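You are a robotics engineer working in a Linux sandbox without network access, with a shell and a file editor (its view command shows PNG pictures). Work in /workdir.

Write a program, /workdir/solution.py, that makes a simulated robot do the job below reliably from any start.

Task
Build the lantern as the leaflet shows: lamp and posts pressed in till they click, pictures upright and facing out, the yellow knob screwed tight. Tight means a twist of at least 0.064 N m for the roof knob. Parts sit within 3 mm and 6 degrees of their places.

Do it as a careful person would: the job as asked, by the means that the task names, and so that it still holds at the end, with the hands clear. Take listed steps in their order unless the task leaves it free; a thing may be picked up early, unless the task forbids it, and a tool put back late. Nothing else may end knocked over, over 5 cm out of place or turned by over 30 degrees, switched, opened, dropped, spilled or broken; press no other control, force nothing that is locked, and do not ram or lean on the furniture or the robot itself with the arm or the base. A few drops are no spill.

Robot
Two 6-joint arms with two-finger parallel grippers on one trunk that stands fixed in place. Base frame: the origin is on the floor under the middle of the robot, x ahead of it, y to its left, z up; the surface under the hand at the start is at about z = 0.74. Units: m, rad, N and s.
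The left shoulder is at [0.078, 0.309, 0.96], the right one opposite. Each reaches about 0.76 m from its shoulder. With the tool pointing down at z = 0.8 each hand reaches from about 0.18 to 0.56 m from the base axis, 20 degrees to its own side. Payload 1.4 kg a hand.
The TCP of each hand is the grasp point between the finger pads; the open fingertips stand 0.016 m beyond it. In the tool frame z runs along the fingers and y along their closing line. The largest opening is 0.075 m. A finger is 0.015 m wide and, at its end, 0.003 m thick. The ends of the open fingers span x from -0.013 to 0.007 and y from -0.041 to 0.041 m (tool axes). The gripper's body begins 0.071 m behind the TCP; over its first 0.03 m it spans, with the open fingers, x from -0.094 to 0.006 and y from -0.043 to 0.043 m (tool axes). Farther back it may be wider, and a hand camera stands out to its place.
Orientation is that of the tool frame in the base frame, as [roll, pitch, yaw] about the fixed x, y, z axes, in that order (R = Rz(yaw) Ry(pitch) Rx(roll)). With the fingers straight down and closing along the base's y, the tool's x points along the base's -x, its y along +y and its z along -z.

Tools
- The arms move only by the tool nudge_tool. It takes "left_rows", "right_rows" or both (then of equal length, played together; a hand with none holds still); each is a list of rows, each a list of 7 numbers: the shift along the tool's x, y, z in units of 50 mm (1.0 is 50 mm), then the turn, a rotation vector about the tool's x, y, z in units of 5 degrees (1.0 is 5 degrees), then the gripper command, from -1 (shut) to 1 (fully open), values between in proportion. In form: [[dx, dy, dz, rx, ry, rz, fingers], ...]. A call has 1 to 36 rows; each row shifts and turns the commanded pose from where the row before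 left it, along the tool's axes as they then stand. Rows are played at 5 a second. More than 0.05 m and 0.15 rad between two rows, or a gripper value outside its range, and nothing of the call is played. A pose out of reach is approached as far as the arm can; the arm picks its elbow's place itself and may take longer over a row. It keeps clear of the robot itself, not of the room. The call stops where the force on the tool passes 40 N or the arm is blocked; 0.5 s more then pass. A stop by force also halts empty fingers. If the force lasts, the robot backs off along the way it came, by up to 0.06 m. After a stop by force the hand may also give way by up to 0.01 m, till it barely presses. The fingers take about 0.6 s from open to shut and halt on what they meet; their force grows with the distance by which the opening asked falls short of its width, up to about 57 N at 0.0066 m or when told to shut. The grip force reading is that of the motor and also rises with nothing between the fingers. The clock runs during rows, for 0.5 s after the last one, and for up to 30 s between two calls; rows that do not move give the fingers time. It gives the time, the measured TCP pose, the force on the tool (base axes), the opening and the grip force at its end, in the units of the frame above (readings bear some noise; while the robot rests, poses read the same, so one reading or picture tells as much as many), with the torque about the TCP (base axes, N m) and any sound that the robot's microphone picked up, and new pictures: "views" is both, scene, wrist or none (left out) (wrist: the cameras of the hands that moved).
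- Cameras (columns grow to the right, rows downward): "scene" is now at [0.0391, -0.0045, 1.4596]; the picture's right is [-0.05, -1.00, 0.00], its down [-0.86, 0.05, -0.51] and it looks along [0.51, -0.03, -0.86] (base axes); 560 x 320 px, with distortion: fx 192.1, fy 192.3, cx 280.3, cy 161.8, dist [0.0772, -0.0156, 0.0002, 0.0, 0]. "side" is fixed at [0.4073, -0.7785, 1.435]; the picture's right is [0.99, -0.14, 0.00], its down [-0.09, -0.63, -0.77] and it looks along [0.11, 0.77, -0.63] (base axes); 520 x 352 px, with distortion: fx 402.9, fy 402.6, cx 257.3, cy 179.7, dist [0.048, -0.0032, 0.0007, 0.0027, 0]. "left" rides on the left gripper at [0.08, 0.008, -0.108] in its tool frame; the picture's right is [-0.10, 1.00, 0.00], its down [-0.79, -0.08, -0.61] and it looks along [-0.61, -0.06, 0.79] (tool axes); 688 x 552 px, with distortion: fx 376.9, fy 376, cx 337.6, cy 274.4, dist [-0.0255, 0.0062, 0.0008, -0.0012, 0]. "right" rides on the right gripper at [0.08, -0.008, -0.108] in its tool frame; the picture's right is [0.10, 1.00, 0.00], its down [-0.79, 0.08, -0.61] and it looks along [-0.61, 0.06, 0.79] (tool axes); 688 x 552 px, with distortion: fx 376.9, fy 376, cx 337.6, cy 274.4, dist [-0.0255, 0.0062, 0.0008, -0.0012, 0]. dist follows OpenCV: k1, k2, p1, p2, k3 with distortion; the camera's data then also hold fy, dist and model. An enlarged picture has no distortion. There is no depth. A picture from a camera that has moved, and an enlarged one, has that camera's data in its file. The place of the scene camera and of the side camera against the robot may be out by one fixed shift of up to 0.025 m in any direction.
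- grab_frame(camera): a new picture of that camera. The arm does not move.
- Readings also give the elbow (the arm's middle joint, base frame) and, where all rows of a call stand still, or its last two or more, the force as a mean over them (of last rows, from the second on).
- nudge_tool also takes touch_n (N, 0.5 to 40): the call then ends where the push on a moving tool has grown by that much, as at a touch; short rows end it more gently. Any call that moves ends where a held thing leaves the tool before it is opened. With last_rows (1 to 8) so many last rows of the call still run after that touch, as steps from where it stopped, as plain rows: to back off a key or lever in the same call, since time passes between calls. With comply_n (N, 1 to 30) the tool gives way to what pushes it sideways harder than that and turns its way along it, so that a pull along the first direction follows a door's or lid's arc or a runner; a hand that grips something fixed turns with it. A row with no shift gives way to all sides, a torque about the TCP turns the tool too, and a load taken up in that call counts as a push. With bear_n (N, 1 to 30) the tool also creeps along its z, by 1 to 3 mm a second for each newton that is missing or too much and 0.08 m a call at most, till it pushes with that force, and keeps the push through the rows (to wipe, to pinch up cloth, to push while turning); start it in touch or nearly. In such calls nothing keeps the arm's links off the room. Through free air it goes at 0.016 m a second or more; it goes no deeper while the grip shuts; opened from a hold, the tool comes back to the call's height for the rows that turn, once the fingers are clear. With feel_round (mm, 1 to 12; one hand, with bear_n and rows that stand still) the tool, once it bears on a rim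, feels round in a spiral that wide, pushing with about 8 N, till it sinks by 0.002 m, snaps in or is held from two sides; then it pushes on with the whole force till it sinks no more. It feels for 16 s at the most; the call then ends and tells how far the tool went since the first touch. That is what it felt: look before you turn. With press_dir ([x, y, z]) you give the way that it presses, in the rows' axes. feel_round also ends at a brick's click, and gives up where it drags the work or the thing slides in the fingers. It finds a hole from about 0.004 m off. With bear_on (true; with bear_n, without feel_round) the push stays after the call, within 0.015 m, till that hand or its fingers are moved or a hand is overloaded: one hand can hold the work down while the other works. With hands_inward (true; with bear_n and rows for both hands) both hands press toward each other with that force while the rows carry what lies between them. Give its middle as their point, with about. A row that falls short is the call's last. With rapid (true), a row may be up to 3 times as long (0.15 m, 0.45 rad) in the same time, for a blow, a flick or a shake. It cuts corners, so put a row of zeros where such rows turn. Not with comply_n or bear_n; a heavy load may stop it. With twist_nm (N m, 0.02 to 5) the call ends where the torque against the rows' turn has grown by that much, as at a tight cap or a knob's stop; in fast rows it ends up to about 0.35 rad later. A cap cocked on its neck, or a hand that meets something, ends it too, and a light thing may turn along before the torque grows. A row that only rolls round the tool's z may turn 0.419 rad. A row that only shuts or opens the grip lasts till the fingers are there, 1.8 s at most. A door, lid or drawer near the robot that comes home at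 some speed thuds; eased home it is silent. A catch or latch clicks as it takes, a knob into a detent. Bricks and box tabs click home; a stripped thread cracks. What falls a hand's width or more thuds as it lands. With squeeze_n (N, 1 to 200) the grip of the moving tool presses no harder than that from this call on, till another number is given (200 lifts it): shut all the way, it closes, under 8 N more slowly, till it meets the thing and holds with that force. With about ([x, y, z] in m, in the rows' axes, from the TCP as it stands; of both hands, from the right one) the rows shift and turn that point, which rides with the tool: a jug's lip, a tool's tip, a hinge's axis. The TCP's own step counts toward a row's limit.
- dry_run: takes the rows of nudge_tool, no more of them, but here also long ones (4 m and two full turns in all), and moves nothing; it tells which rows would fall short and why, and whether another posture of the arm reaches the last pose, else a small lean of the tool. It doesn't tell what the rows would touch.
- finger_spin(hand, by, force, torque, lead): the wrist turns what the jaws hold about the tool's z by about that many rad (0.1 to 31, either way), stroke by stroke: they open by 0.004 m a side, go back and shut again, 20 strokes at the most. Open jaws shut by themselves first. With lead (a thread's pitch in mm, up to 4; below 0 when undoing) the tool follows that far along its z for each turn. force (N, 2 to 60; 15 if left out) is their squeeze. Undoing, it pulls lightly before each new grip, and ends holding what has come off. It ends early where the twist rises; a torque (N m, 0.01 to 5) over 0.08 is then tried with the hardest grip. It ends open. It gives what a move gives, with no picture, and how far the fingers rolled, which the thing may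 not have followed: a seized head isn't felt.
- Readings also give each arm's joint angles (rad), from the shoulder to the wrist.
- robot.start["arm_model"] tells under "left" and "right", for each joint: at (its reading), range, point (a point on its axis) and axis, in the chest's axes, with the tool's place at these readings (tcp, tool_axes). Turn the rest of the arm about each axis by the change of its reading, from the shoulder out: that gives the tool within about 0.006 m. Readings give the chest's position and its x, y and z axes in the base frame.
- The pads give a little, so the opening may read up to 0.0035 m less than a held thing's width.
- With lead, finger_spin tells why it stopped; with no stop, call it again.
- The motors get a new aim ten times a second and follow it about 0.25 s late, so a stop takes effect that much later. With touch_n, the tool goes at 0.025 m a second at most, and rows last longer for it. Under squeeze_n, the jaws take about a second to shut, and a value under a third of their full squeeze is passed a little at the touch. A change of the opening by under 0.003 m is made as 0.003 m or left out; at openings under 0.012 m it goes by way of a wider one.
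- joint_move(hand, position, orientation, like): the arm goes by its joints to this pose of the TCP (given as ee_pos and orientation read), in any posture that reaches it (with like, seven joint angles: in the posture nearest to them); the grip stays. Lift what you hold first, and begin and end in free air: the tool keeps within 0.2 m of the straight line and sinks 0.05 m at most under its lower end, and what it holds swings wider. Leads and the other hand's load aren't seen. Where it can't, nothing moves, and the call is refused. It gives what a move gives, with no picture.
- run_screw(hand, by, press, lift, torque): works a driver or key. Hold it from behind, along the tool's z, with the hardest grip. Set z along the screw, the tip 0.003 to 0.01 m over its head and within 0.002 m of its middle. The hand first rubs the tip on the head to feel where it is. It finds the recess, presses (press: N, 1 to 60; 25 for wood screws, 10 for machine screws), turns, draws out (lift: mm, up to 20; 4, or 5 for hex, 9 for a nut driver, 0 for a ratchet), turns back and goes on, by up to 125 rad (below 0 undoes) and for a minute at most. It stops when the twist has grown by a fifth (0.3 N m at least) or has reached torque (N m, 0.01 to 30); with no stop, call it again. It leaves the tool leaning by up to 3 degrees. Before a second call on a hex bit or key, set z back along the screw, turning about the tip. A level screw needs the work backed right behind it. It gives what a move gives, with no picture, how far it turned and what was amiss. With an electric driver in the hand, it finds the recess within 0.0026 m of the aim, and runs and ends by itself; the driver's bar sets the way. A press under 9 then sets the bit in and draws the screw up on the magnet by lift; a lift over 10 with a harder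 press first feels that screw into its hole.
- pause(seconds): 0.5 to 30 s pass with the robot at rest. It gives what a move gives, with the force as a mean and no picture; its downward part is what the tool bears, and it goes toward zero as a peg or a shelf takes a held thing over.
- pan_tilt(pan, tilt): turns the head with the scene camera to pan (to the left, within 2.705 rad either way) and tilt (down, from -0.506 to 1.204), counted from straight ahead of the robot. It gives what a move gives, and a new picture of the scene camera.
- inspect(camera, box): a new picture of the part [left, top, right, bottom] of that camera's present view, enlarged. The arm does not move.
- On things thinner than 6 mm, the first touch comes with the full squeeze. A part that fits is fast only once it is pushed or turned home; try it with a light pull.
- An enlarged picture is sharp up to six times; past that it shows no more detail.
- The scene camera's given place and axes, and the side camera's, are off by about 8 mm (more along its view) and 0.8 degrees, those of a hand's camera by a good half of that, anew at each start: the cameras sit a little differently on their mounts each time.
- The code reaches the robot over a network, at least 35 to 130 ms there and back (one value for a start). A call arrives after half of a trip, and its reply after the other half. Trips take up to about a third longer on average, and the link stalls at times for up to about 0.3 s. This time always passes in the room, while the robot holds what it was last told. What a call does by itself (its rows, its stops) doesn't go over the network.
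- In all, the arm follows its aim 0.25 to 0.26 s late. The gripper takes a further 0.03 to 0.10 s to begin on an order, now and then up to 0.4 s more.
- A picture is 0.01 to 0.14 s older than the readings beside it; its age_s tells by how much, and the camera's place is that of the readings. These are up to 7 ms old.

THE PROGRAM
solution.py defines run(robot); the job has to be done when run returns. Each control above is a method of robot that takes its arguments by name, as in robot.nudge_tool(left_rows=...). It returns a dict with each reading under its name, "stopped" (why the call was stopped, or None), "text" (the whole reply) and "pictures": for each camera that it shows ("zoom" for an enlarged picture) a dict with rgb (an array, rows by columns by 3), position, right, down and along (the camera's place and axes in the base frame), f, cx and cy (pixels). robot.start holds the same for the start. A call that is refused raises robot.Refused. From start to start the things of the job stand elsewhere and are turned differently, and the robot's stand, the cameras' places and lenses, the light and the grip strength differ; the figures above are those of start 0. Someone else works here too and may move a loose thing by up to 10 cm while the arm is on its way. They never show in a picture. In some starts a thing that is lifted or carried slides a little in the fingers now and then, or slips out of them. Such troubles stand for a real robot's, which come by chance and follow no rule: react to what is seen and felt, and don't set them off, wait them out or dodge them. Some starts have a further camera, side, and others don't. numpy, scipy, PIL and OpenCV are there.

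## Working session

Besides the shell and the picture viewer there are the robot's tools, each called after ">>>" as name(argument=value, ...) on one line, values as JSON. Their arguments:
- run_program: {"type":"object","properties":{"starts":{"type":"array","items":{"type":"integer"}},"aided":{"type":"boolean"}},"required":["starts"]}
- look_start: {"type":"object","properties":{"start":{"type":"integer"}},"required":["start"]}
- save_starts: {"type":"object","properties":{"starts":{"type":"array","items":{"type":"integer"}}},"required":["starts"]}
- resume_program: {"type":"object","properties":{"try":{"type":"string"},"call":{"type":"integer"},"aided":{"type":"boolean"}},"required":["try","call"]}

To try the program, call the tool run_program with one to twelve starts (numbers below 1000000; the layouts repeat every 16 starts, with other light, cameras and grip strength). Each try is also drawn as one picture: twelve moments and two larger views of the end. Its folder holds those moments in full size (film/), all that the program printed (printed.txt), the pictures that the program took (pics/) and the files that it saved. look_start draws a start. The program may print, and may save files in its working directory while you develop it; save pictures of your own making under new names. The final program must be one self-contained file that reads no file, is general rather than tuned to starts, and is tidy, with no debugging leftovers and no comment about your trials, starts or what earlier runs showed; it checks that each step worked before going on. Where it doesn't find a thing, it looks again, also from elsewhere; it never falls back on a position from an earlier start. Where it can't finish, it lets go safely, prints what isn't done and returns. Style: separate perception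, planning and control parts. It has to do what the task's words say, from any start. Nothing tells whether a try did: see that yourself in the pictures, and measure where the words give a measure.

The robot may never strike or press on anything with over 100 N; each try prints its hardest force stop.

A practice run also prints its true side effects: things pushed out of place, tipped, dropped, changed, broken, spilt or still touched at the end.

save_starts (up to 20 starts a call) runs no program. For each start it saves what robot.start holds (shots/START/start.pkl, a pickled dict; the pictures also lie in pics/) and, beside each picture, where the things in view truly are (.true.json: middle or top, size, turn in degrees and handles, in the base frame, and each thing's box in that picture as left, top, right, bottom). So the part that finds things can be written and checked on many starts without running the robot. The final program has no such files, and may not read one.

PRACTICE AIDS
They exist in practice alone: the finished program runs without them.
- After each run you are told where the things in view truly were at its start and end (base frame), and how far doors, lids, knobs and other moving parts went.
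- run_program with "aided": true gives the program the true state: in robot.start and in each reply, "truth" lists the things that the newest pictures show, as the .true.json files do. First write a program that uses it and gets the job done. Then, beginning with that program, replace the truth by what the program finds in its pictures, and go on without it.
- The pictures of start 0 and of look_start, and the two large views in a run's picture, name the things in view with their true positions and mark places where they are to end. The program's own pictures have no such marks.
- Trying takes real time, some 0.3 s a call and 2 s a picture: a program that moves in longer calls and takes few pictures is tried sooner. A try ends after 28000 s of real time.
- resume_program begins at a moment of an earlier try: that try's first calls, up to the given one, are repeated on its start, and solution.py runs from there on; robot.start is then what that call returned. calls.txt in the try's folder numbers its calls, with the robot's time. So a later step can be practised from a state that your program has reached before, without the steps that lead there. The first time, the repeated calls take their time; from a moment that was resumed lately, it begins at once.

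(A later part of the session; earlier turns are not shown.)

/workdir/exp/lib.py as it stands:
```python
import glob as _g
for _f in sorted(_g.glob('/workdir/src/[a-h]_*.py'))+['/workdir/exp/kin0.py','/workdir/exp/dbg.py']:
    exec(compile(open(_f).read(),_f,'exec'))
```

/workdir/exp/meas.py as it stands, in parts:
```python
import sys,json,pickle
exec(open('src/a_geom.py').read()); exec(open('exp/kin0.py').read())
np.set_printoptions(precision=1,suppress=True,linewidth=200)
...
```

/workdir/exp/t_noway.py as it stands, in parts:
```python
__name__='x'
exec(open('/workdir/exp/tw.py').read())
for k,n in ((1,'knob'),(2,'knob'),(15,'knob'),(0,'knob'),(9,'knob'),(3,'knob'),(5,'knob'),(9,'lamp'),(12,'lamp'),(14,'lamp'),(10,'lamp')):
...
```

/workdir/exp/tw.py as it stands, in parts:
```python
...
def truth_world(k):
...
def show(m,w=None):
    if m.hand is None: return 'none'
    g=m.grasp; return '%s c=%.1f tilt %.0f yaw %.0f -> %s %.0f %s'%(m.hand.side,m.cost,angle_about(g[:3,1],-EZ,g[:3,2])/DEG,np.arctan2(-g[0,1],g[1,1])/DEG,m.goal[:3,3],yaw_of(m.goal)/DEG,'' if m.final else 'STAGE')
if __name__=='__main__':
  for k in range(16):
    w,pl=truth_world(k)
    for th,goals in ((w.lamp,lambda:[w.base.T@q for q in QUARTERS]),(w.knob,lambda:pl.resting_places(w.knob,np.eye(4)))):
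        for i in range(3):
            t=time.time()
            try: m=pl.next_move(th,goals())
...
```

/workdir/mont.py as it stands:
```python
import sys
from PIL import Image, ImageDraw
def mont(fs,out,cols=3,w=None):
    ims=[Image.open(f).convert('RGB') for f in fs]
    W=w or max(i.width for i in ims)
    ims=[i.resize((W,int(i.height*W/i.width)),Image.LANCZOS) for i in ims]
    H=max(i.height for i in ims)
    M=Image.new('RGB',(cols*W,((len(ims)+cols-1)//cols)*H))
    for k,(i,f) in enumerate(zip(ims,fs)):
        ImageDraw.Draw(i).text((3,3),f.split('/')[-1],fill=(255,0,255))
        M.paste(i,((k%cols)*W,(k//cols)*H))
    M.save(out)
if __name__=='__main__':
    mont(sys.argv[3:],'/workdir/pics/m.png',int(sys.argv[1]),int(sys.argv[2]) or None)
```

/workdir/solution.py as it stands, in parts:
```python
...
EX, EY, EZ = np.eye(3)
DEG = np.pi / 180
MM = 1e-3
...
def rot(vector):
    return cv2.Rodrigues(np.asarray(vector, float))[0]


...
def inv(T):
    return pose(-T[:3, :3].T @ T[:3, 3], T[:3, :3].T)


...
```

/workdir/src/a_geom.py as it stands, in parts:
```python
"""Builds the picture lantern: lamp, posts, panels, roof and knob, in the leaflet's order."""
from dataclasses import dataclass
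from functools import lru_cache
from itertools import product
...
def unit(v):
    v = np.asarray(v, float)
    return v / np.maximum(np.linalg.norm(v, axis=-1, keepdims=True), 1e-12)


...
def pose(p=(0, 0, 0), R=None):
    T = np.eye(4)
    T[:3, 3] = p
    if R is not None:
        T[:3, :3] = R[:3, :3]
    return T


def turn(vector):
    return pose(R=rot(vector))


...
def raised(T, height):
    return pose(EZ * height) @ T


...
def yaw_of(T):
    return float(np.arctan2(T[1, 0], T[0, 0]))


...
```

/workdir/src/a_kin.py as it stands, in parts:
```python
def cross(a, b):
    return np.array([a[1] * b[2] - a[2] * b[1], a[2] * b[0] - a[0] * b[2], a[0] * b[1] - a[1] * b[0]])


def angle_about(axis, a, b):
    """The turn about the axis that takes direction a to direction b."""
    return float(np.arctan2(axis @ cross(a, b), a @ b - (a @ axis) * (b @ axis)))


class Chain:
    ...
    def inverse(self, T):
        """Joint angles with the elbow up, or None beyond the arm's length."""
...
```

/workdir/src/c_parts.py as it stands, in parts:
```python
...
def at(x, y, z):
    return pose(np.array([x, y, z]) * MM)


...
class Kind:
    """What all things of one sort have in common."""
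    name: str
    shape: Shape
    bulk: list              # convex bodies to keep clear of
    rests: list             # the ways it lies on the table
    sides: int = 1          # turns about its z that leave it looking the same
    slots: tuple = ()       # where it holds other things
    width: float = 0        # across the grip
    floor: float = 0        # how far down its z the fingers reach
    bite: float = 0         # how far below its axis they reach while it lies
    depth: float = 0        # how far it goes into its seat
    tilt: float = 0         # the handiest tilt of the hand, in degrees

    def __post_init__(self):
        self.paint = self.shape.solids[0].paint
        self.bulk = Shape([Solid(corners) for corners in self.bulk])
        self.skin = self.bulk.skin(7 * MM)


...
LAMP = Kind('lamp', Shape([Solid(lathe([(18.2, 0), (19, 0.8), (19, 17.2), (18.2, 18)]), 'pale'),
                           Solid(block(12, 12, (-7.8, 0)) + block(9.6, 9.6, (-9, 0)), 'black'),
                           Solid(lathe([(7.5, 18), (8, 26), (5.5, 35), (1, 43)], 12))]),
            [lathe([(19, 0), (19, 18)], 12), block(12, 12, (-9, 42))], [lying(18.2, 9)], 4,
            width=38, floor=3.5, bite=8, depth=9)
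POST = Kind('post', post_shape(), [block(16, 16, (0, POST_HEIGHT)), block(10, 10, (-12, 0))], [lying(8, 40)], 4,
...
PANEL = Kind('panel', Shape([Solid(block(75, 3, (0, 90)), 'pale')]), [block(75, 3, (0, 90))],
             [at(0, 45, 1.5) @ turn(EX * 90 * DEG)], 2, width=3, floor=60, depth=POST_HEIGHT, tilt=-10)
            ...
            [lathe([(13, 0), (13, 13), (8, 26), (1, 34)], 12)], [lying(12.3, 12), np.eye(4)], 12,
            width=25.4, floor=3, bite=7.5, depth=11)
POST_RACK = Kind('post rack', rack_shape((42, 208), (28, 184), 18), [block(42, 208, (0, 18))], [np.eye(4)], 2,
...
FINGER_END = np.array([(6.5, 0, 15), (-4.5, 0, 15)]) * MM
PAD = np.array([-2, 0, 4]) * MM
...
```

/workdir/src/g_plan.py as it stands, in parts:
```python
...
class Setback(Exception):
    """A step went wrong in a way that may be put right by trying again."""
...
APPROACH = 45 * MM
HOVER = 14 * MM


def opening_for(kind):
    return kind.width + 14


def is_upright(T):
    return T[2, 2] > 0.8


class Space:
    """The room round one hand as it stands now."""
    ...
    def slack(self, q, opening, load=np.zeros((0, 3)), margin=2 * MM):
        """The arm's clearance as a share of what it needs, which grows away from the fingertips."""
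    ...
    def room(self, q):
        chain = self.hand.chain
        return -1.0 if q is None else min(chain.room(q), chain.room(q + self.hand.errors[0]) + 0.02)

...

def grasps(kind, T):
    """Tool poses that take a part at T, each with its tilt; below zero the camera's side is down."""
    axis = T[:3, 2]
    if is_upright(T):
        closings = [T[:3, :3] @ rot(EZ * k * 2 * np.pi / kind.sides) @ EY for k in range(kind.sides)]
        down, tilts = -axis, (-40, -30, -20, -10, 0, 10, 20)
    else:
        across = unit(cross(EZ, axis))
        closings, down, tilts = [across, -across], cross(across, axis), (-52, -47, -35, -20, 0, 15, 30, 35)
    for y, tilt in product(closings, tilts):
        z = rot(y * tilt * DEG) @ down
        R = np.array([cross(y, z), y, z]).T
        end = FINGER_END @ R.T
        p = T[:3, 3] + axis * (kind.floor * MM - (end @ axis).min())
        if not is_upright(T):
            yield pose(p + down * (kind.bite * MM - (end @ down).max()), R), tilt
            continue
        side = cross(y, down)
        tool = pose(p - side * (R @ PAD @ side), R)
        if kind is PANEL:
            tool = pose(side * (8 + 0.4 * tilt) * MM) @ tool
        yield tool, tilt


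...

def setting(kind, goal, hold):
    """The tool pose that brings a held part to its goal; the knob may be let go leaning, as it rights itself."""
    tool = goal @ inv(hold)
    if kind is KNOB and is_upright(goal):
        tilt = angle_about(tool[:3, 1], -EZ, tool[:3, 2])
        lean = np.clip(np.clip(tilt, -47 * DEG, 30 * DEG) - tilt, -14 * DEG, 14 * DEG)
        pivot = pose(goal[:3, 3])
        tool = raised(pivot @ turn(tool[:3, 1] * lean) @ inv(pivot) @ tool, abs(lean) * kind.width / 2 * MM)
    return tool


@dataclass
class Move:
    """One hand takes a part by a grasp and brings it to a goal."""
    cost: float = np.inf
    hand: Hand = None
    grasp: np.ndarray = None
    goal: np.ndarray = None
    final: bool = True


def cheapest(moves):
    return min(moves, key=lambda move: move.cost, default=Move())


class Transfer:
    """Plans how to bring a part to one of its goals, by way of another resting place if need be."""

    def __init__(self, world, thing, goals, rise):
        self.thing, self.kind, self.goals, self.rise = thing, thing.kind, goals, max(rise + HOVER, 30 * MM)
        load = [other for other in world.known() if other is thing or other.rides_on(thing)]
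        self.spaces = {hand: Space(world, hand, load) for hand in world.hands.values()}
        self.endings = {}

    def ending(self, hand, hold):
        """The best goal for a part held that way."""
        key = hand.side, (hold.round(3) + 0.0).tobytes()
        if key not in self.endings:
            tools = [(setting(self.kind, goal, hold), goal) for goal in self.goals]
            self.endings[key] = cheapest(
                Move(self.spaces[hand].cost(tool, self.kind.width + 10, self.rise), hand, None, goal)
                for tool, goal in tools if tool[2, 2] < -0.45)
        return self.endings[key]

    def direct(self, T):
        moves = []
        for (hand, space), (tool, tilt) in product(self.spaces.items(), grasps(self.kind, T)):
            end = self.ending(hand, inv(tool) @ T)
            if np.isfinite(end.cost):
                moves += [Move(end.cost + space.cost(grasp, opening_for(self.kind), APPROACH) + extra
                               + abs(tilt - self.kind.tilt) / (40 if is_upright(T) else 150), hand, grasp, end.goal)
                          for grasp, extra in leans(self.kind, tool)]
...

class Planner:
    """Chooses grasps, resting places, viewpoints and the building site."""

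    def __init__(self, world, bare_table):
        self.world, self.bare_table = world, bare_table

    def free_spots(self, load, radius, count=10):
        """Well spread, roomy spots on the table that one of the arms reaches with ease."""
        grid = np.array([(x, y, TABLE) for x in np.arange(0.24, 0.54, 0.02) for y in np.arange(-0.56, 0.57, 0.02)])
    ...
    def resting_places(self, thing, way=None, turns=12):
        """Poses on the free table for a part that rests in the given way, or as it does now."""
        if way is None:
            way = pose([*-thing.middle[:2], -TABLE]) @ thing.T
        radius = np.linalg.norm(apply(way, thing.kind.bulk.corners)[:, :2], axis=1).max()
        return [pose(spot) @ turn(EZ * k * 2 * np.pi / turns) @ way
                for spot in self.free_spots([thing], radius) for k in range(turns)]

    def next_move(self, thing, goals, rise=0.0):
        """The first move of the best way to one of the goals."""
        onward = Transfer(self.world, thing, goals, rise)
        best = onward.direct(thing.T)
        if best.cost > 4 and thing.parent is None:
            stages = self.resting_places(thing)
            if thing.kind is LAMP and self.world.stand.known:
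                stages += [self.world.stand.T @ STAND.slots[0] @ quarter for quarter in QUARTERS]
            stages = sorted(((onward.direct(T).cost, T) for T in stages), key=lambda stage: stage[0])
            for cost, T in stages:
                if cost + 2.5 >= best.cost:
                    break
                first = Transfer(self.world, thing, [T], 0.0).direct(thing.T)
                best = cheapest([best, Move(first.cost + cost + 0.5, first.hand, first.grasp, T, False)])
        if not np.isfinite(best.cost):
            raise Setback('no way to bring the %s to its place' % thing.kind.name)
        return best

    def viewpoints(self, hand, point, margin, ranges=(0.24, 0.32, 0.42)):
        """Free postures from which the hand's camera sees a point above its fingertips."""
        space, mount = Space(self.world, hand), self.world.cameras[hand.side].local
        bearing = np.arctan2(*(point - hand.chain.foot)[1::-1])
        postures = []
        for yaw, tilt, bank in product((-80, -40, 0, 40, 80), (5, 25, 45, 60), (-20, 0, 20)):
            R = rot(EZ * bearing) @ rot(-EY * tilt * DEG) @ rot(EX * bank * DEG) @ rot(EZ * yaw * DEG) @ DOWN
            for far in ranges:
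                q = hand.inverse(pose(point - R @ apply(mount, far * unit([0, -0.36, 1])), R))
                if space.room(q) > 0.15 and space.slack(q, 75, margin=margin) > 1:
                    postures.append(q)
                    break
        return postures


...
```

```bash
cd /workdir && python - <<'E'
import re
p='src/c_parts.py'; s=open(p).read()
s=s.replace("""    tilt: float = 0         # the handiest tilt of the hand, in degrees
""","""    tilt: float = 0         # the handiest tilt of the hand, in degrees
    ends: tuple = ()        # for a grip along its axis: both faces' z, and how far past the axis the fingers reach
""")
s=s.replace("width=38, floor=3.5, bite=8, depth=9)","width=38, floor=3.5, bite=8, depth=9, ends=(0, 18, -10.5))")
s=s.replace("width=25.4, floor=3, bite=7.5, depth=11)","width=25.4, floor=3, bite=7.5, depth=11, ends=(0, 34, 6))")
open(p,'w').write(s)
p='src/g_plan.py'; s=open(p).read()
a=s.index('def opening_for'); b=s.index('def is_upright')
s=s[:a]+s[b:]
s=s.replace("HOVER = 14 * MM\n","HOVER = 14 * MM\nGAPE = 14\n")
a=s.index('def grasps('); b=s.index('def setting(')
s=s[:a]+'''@dataclass
class Grasp:
    """A tool pose that takes a part, and the part's width there in mm."""
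    tool: np.ndarray
    width: float
    cost: float


def tilted(closing, down, tilt):
    """Tool axes for a closing line; below zero tilt the camera's side is down."""
    z = rot(closing * tilt * DEG) @ down
    return np.array([cross(closing, z), closing, z]).T


def upright_grasps(kind, T):
    axis = T[:3, 2]
    for k, tilt in product(range(kind.sides), (-40, -30, -20, -10, 0, 10, 20)):
        R = tilted(T[:3, :3] @ rot(EZ * k * 2 * np.pi / kind.sides) @ EY, -axis, tilt)
        side = cross(axis, R[:, 1])
        aside = (8 + 0.4 * tilt) * MM * (kind is PANEL) - R @ PAD @ side
        p = T[:3, 3] + axis * (kind.floor * MM - (FINGER_END @ R.T @ axis).min()) + side * aside
        yield Grasp(pose(p, R), kind.width, abs(tilt - kind.tilt) / 40)


def lying_grasps(kind, T):
    axis = T[:3, 2]
    across = unit(cross(EZ, axis))
    down = cross(across, axis)
    for sign, tilt in product((1, -1), (-52, -47, -35, -20, 0, 15, 30, 35)):
        R = tilted(sign * across, down, tilt)
        end = FINGER_END @ R.T
        p = T[:3, 3] + axis * (kind.floor * MM - (end @ axis).min()) + down * (kind.bite * MM - (end @ down).max())
        yield Grasp(pose(p, R), kind.width, abs(tilt) / 150)
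        if kind.ends:
            low, high, past = kind.ends
            R = tilted(sign * axis, down, tilt)
            p = T[:3, 3] + (axis * (low + high) / 2 + R[:, 2] * past) * MM - R @ FINGER_END.mean(0)
            yield Grasp(pose(p, R), high - low, 0.8 + abs(tilt) / 150)


def grasps(kind, T):
    return upright_grasps(kind, T) if is_upright(T) else lying_grasps(kind, T)


def leans(kind, grasp):
    """A grasp, and for a panel also with the lean that its slot allows, which lengthens the reach."""
    return [Grasp(grasp.tool @ turn(EX * lean * DEG), grasp.width, grasp.cost + abs(lean) / 4)
            for lean in ((0, -4, 4) if kind is PANEL else (0,))]


'''+s[b:]
s=s.replace("    grasp: np.ndarray = None\n","    grasp: Grasp = None\n")
a=s.index('    def ending('); b=s.index('class Planner')
s=s[:a]+'''    def ending(self, hand, hold, width):
        """The best goal for a part held that way."""
        key = hand.side, (hold.round(3) + 0.0).tobytes()
        if key not in self.endings:
            tools = [(setting(self.kind, goal, hold), goal) for goal in self.goals]
            self.endings[key] = cheapest(Move(self.spaces[hand].cost(tool, width + 10, self.rise), hand, None, goal)
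                                         for tool, goal in tools if tool[2, 2] < -0.45)
        return self.endings[key]

    def direct(self, T):
        moves = []
        for (hand, space), plain in product(self.spaces.items(), grasps(self.kind, T)):
            for grasp in leans(self.kind, plain):
                if space.room(hand.inverse(grasp.tool)) > 0:
                    end = self.ending(hand, inv(plain.tool) @ T, grasp.width)
                    if np.isfinite(end.cost):
                        cost = end.cost + grasp.cost + space.cost(grasp.tool, grasp.width + GAPE, APPROACH)
                        moves.append(Move(cost, hand, grasp, end.goal))
        return cheapest(moves)


'''+s[b:]
a=s.index('    def next_move('); b=s.index('    def viewpoints')
s=s[:a]+'''    def first_of_two(self, thing, goals, rise):
        """The best direct move, or the first of two with a rest on the table between them."""
        onward = Transfer(self.world, thing, goals, rise)
        best = onward.direct(thing.T)
        if best.cost > 4 and thing.parent is None:
            stages = [(onward.direct(T).cost, T) for T in self.resting_places(thing)]
            for cost, T in sorted(stages, key=lambda stage: stage[0]):
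                if cost + 2.5 >= best.cost:
                    break
                first = Transfer(self.world, thing, [T], 0.0).direct(thing.T)
                best = cheapest([best, Move(first.cost + cost + 0.5, first.hand, first.grasp, T, False)])
        return best

    def next_move(self, thing, goals, rise=0.0):
        """The first move of the best way to one of the goals."""
        best = self.first_of_two(thing, goals, rise)
        if best.cost > 6 and thing.kind is LAMP and not is_upright(thing.T):
            onward = Transfer(self.world, thing, goals, rise)
            stages = [T for T in self.resting_places(thing, at(0, 0, LAMP.depth)) if onward.direct(T).cost < 3]
            detour = self.first_of_two(thing, stages, 0.0)
            best = cheapest([best, Move(detour.cost + 3, detour.hand, detour.grasp, detour.goal, False)])
        if not np.isfinite(best.cost):
            raise Setback('no way to bring the %s to its place' % thing.kind.name)
        return best

'''+s[b:]
open(p,'w').write(s)
p='exp/tw.py'; s=open(p).read()
s=s.replace("g=m.grasp; return '%s c=%.1f","g=m.grasp.tool; return '%s w%.0f c=%.1f").replace("(m.hand.side,m.cost","(m.hand.side,m.grasp.width,m.cost")
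s=s.replace("        for i in range(3):\n","        if th is w.knob:\n            for p in w.posts+w.panels+[w.roof]: p.known=False\n        for i in range(4):\n")
open(p,'w').write(s)
E
OMP_NUM_THREADS=1 python exp/tw.py
```

```text
0 lamp left w38 c=1.3 tilt 35 yaw -130 -> [ 0.39 -0.09  0.77] -37  0.1s
0 knob left w25 c=0.9 tilt -47 yaw -32 -> [0.32 0.16 0.74] 60  0.4s
1 lamp left w38 c=2.1 tilt 0 yaw 90 -> [0.36 0.38 0.76] -90 STAGE 2.0s
1 lamp left w38 c=1.3 tilt 35 yaw -90 -> [0.39 0.   0.77] -18  0.0s
1 knob left w25 c=2.2 tilt -20 yaw 44 -> [0.36 0.34 0.75] 104 STAGE 3.7s
1 knob left w25 c=0.7 tilt 30 yaw 104 -> [ 0.26 -0.12  0.74] -90  0.8s
2 lamp left w18 c=3.2 tilt -20 yaw -1 -> [0.36 0.26 0.76] 89 STAGE 1.9s
2 lamp left w38 c=1.3 tilt 35 yaw 89 -> [ 0.34 -0.03  0.77] -36  0.0s
2 knob left w25 c=2.4 tilt -20 yaw -35 -> [0.36 0.26 0.75] 85 STAGE 3.6s
2 knob left w25 c=0.8 tilt 30 yaw 85 -> [0.36 0.3  0.74] -60  0.5s
3 lamp right w38 c=2.7 tilt -0 yaw -29 -> [ 0.35 -0.37  0.76] -119 STAGE 1.8s
3 lamp right w38 c=1.4 tilt 35 yaw -119 -> [0.37 0.25 0.77] 87  0.0s
3 knob left w25 c=0.9 tilt -47 yaw -58 -> [0.4  0.38 0.74] -60  0.4s
4 lamp left w38 c=2.3 tilt -20 yaw -38 -> [0.33 0.34 0.76] 112 STAGE 1.7s
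4 lamp left w38 c=1.3 tilt 35 yaw 112 -> [ 0.46 -0.05  0.77] -18  0.0s
4 knob left w25 c=2.0 tilt -0 yaw -121 -> [0.36 0.22 0.75] 89 STAGE 4.1s
4 knob left w25 c=0.7 tilt 30 yaw 89 -> [ 0.28 -0.12  0.74] -90  0.7s
5 lamp left w38 c=1.4 tilt 35 yaw 127 -> [ 0.45 -0.02  0.77] -25  0.0s
5 knob left w25 c=2.2 tilt 15 yaw -122 -> [0.36 0.26 0.75] 88 STAGE 4.1s
5 knob left w25 c=0.8 tilt 30 yaw 88 -> [ 0.34 -0.14  0.74] -60  0.8s
6 lamp left w38 c=5.5 tilt -52 yaw 69 -> [0.3  0.12 0.75] -120 STAGE 7.3s
6 lamp right w38 c=1.2 tilt 0 yaw -30 -> [ 0.49 -0.05  0.77] -171  0.2s
6 knob right w25 c=0.9 tilt -47 yaw 87 -> [ 0.34 -0.12  0.74] 120  1.0s
7 lamp left w38 c=2.3 tilt -20 yaw 45 -> [ 0.35 -0.11  0.76] 135 STAGE 2.0s
7 lamp right w38 c=1.3 tilt 35 yaw 135 -> [ 0.42 -0.    0.77] 73  0.1s
7 knob left w25 c=1.1 tilt -47 yaw -100 -> [0.36 0.3  0.74] -90  0.8s
8 lamp right w38 c=2.7 tilt -35 yaw 86 -> [ 0.27 -0.49  0.76] 56 STAGE 1.8s
8 lamp right w38 c=1.3 tilt 35 yaw 56 -> [ 0.33 -0.02  0.77] 112  0.0s
8 knob right w25 c=2.3 tilt -20 yaw 3 -> [ 0.35 -0.38  0.75] -117 STAGE 3.6s
8 knob right w25 c=0.7 tilt 30 yaw -117 -> [ 0.44 -0.44  0.74] 30  1.0s
9 lamp left w18 c=3.4 tilt -20 yaw 5 -> [0.37 0.38 0.76] -115 STAGE 1.9s
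9 lamp left w38 c=1.5 tilt -47 yaw 65 -> [0.31 0.04 0.77] -113  0.0s
9 knob left w25 c=2.4 tilt -20 yaw -37 -> [0.36 0.26 0.75] 83 STAGE 3.9s
9 knob left w25 c=0.8 tilt 30 yaw 83 -> [ 0.34 -0.14  0.74] -30  0.6s
10 lamp right w38 c=1.6 tilt -47 yaw -3 -> [ 0.38 -0.1   0.77] -58  0.0s
10 knob right w25 c=3.1 tilt -35 yaw 44 -> [ 0.33 -0.53  0.75] -136 STAGE 3.9s
10 knob right w25 c=0.8 tilt 30 yaw -136 -> [0.32 0.12 0.74] 60  0.9s
11 lamp left w18 c=3.8 tilt -20 yaw -107 -> [0.34 0.28 0.76] 103 STAGE 1.9s
11 lamp left w38 c=1.4 tilt 35 yaw 103 -> [ 0.47 -0.21  0.77] -48  0.0s
11 knob right w25 c=1.0 tilt 30 yaw -30 -> [0.36 0.12 0.74] 60  0.8s
12 lamp left w38 c=6.6 tilt -0 yaw 23 -> [0.35 0.19 0.76] -127 STAGE 6.9s
12 lamp right w38 c=5.5 tilt -52 yaw 53 -> [ 0.34 -0.46  0.75] 60 STAGE 5.2s
12 lamp right w38 c=0.8 tilt 0 yaw -120 -> [ 0.47 -0.23  0.77] -103  0.2s
12 knob right w25 c=2.0 tilt -0 yaw -14 -> [ 0.33 -0.53  0.75] -134 STAGE 4.2s
12 knob right w25 c=0.8 tilt 30 yaw -134 -> [0.28 0.1  0.74] 90  0.9s
13 lamp left w38 c=2.6 tilt -20 yaw -81 -> [0.32 0.38 0.76] -81 STAGE 1.9s
13 lamp left w38 c=1.3 tilt 35 yaw -81 -> [ 0.38 -0.08  0.77] -19  0.0s
13 knob right w25 c=2.0 tilt -0 yaw -14 -> [ 0.34 -0.4   0.75] 76 STAGE 3.9s
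13 knob right w25 c=0.7 tilt 30 yaw 76 -> [0.26 0.1  0.74] 90  0.8s
14 no way to bring the lamp to its place
14 knob right w25 c=2.6 tilt -35 yaw 126 -> [ 0.34 -0.32  0.75] 96 STAGE 3.6s
14 knob right w25 c=0.7 tilt 30 yaw 96 -> [ 0.46 -0.4   0.74] -60  1.1s
15 lamp left w38 c=2.1 tilt -0 yaw -46 -> [0.36 0.34 0.76] 104 STAGE 1.9s
15 lamp left w38 c=1.3 tilt 35 yaw 104 -> [ 0.48 -0.01  0.77] -39  0.0s
15 knob left w25 c=2.3 tilt -35 yaw -52 -> [ 0.34 -0.22  0.75] -82 STAGE 4.0s
15 knob right w25 c=0.7 tilt 30 yaw -82 -> [0.34 0.04 0.74] 90  0.9s
```

```bash
cd /workdir && cat > exp/t_noway.py <<'E'
__name__='x'
exec(open('/workdir/exp/tw.py').read())
for k,n in ((14,'lamp'),):
    w,pl=truth_world(k); th=getattr(w,n)
    print(k,n,th.middle,th.T[:3,2],'leaflet',w.leaflet.T[:3,3],yaw_of(w.leaflet.T)/DEG)
    h=w.hands['left']; sp=Space(w,h,[th]); out=[]
    for g in grasps(th.kind,th.T):
        T=g.tool
        q=h.inverse(T); q2=h.inverse(raised(T,APPROACH))
        if q is not None and sp.room(q)>0: print('w%d %d:(%.2f %.2f|%s)'%(g.width,angle_about(T[:3,1],-EZ,T[:3,2])/DEG,sp.room(q),sp.room(q2),'%.1f %.1f'%(sp.slack(q,g.width+14),sp.slack(q,g.width+7))))
E
OMP_NUM_THREADS=1 python exp/t_noway.py; grep -h -A12 lamp shots/14/pics/000_scene.true.json | tr -d '\n ' | head -c 900; python mont.py 2 800 shots/14/pics/*.png
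```

```text
14 lamp [0.53 0.29 0.76] [0.68 0.73 0.  ] leaflet [0.63 0.03 0.74] 1.0
w38 -52:(0.77 0.77|-1.3 -1.3)
w18 -52:(0.86 0.86|-1.4 -1.3)
w38 -47:(0.84 0.82|-1.3 -1.2)
w18 -46:(0.91 0.89|-1.3 -1.2)
w38 -35:(0.74 0.72|-1.3 -1.1)
w18 -34:(0.79 0.76|-1.4 -1.4)
w38 -20:(0.60 0.56|-1.4 -1.1)
w18 -20:(0.62 0.58|-1.0 -1.0)
w38 0:(0.31 0.27|-0.1 0.6)
w18 0:(0.27 0.21|-0.4 -0.4)
{"time_s":0.0,"things":[{"name":"lanternbase","centre":[0.311,0.011,0.753],"size":[0.122,0.122,0.026],"yaw":-161.0,"tilt":0,"foot_top_z":[0.74,0.766],"box":[257,160,297,198]},{"name":"picturepanel","centre":[0.45,-0.13,0.789],"size":[0.075,0.003,0.09],"yaw":-90.0,"tilt":0,"foot_top_z":[0.744,0.834],"box":[302,135,322,147]},{"name":"picturepanel","centre":[0.51,-0.13,0.789],"size":[0.075,0.003,0.09],"yaw":-90.0,"tilt":0,"foot_top_z":[0.744,0.834],"box":[302,123,318,135]},{"name":"picturepanel","centre":[0.45,-0.24,0.789],"size":[0.075,0.003,0.09],"yaw":-90.0,"tilt":0,"foot_top_z":[0.744,0.834],"box":[335,135,352,146]},{"name":"picturepanel","centre":[0.51,-0.24,0.789],"size":[0.075,0.003,0.09],"yaw":-90.0,"tilt":0,"foot_top_z":[0.744,0.834],"box":[342,123,350,134]},{"name":"lanternroof","centre":[0.309,-0.231,0.772],"size":[0.132,0.132,0.065],"yaw":-114.0,"tilt":0,"foot_top_z":[0.74,0.805
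```

View /workdir/pics/m.png

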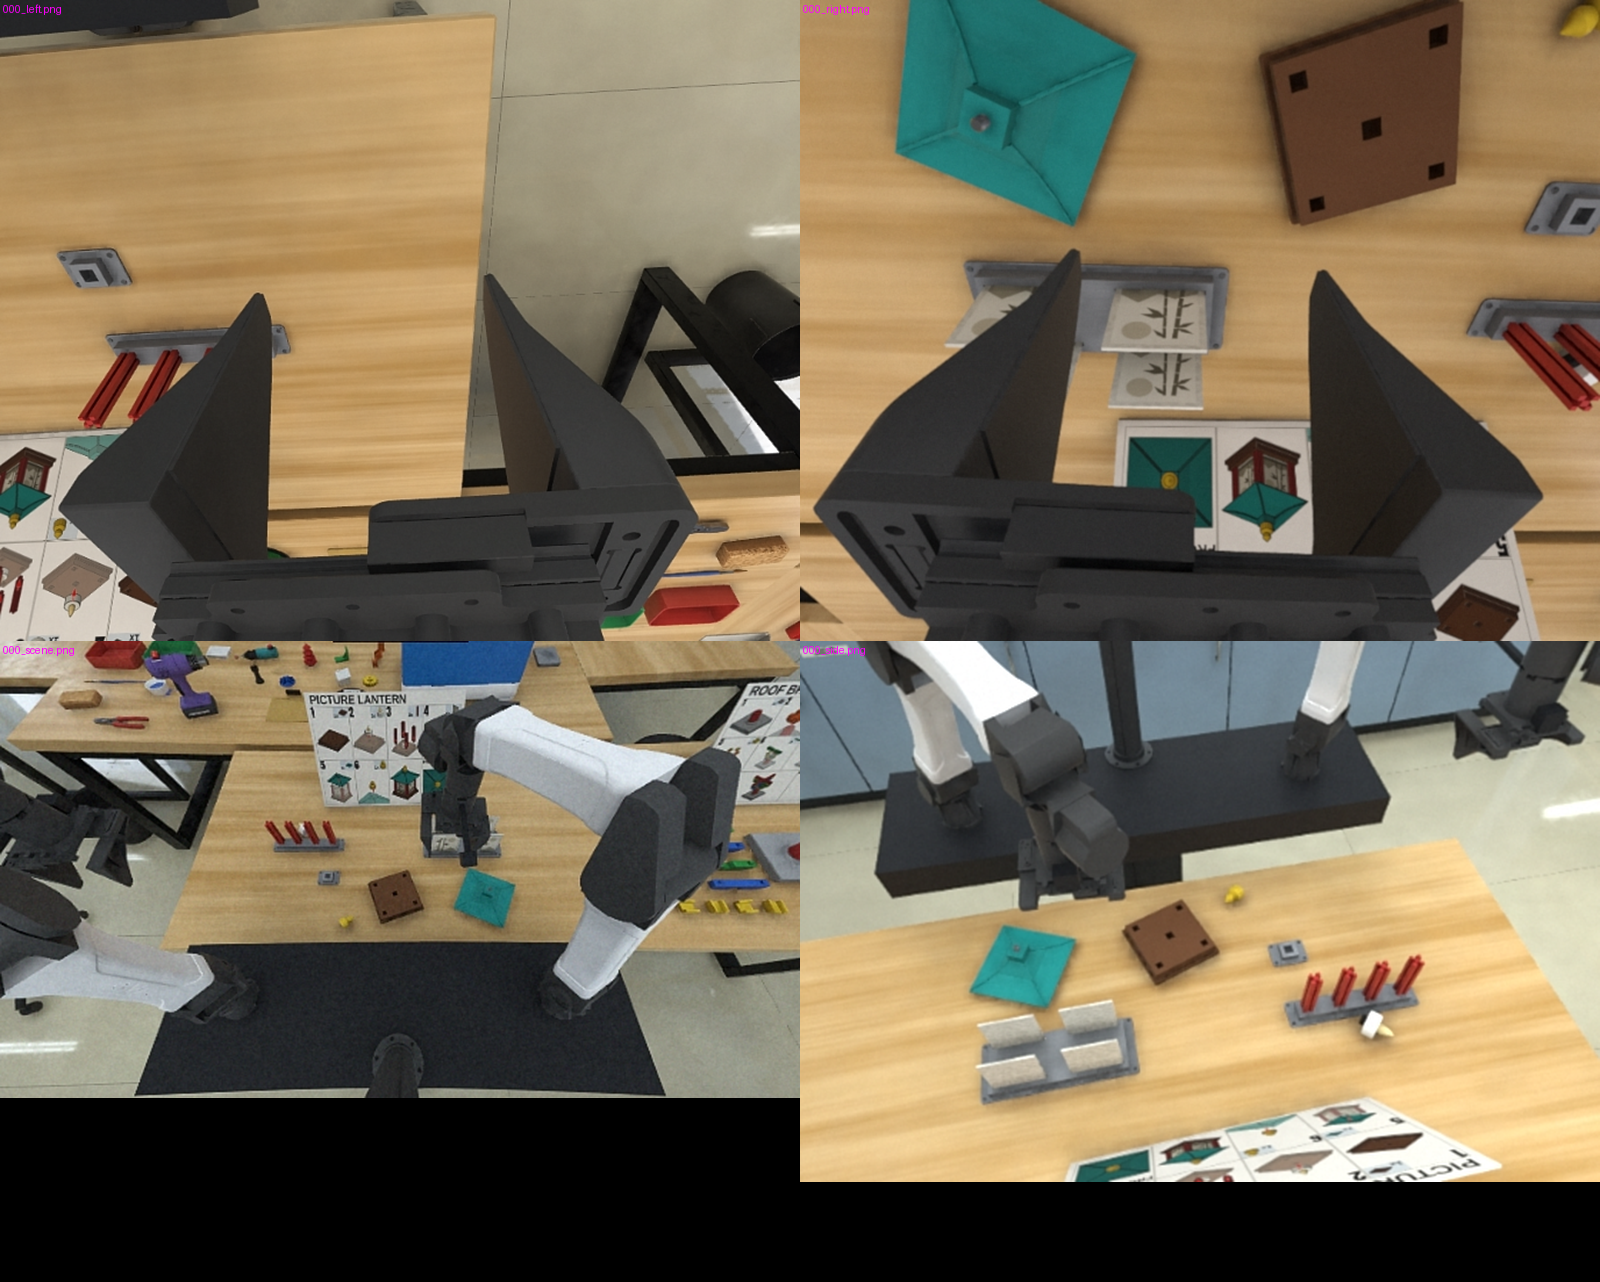

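```bash
cd /workdir && python - <<'E'
p='src/g_plan.py'; s=open(p).read()
s=s.replace("GAPE = 14\n","")
s=s.replace('''    """A tool pose that takes a part, and the part's width there in mm."""
    tool: np.ndarray
    width: float
    cost: float
''','''    """A tool pose that takes a part, the part's width there and how much wider the fingers open, in mm."""
    tool: np.ndarray
    width: float
    cost: float
    gape: float = 14
''')
s=s.replace('''def lying_grasps(kind, T):''','''def lying_grasps(kind, T, tilts=(-52, -47, -35, -20, 0, 15, 30, 35)):''')
s=s.replace("product((1, -1), (-52, -47, -35, -20, 0, 15, 30, 35)):","product((1, -1), tilts):")
s=s.replace('''def grasps(kind, T):''','''def cramped_grasps(kind, T):
    """Narrow and skewed grasps, good enough to get a lying part out of a tight spot."""
    for grasp in lying_grasps(kind, T, (-45, -30, -15, -7, 0, 7, 15, 30)):
        for bank, skew in product((-12, -6, 0, 6, 12), (-12, 0, 12)):
            yield Grasp(grasp.tool @ pose(PAD) @ turn(np.array([bank, 0, skew]) * DEG) @ pose(-PAD), grasp.width,
                        grasp.cost + (abs(bank) + abs(skew)) / 30, 8 + abs(skew) / 4)


def grasps(kind, T):''')
s=s.replace("from dataclasses","XX")
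s=s.replace("""    return [Grasp(grasp.tool @ turn(EX * lean * DEG), grasp.width, grasp.cost + abs(lean) / 4)""","""    return [replace(grasp, tool=grasp.tool @ turn(EX * lean * DEG), cost=grasp.cost + abs(lean) / 4)""")
a=s.index('    def direct('); b=s.index('class Planner')
s=s[:a]+'''    def direct(self, T, options=grasps):
        moves = []
        for (hand, space), plain in product(self.spaces.items(), options(self.kind, T)):
            for grasp in leans(self.kind, plain):
                cost = grasp.cost + space.cost(grasp.tool, grasp.width + grasp.gape, APPROACH)
                if cost < cheapest(moves).cost:
                    end = self.ending(hand, inv(plain.tool) @ T, grasp.width)
                    moves.append(Move(cost + end.cost, hand, grasp, end.goal))
        return cheapest(moves)


'''+s[b:]
s=s.replace('''        if not np.isfinite(best.cost):
            raise Setback('no way to bring''','''        if not np.isfinite(best.cost) and not is_upright(thing.T):
            anywhere = Transfer(self.world, thing, self.resting_places(thing, turns=6), 0.0)
            best = replace(anywhere.direct(thing.T, cramped_grasps), final=False)
        if not np.isfinite(best.cost):
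            raise Setback('no way to bring''')
open(p,'w').write(s)
p='src/a_geom.py'; s=open(p).read()
s=s.replace("import dataclass\n","import dataclass, replace\n")
open(p,'w').write(s)
p='exp/tw.py'; s=open(p).read()
s=s.replace("for k in range(16):","for k in map(int,__import__('sys').argv[1:]):")
open(p,'w').write(s)
E
OMP_NUM_THREADS=1 python exp/tw.py 14 12 1
```

```text
14 lamp left w38 c=1.6 tilt -0 yaw 35 -> [0.36 0.34 0.76] 107 STAGE 26.4s
14 lamp left w38 c=3.9 tilt -52 yaw -73 -> [0.31 0.01 0.77] -161  0.1s
14 knob right w25 c=2.9 tilt 15 yaw -54 -> [ 0.34 -0.32  0.75] 96 STAGE 6.8s
14 knob right w25 c=0.7 tilt 30 yaw 96 -> [ 0.46 -0.4   0.74] -60  0.6s
12 lamp left w38 c=6.6 tilt -0 yaw 23 -> [0.35 0.19 0.76] -127 STAGE 22.5s
12 lamp right w38 c=5.5 tilt -52 yaw 53 -> [ 0.34 -0.46  0.75] 60 STAGE 14.9s
12 lamp right w38 c=0.8 tilt 0 yaw -120 -> [ 0.47 -0.23  0.77] -103  0.2s
12 knob right w25 c=2.0 tilt -0 yaw -14 -> [ 0.33 -0.53  0.75] -134 STAGE 8.5s
12 knob right w25 c=0.8 tilt 30 yaw -134 -> [0.28 0.1  0.74] 90  0.5s
1 lamp left w38 c=2.1 tilt 0 yaw 90 -> [0.36 0.38 0.76] -90 STAGE 7.5s
1 lamp left w38 c=1.3 tilt 35 yaw -90 -> [0.39 0.   0.77] -18  0.1s
1 knob left w25 c=2.2 tilt -20 yaw 44 -> [0.36 0.34 0.75] 104 STAGE 7.3s
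1 knob left w25 c=0.7 tilt 30 yaw 104 -> [ 0.26 -0.12  0.74] -90  0.5s
```

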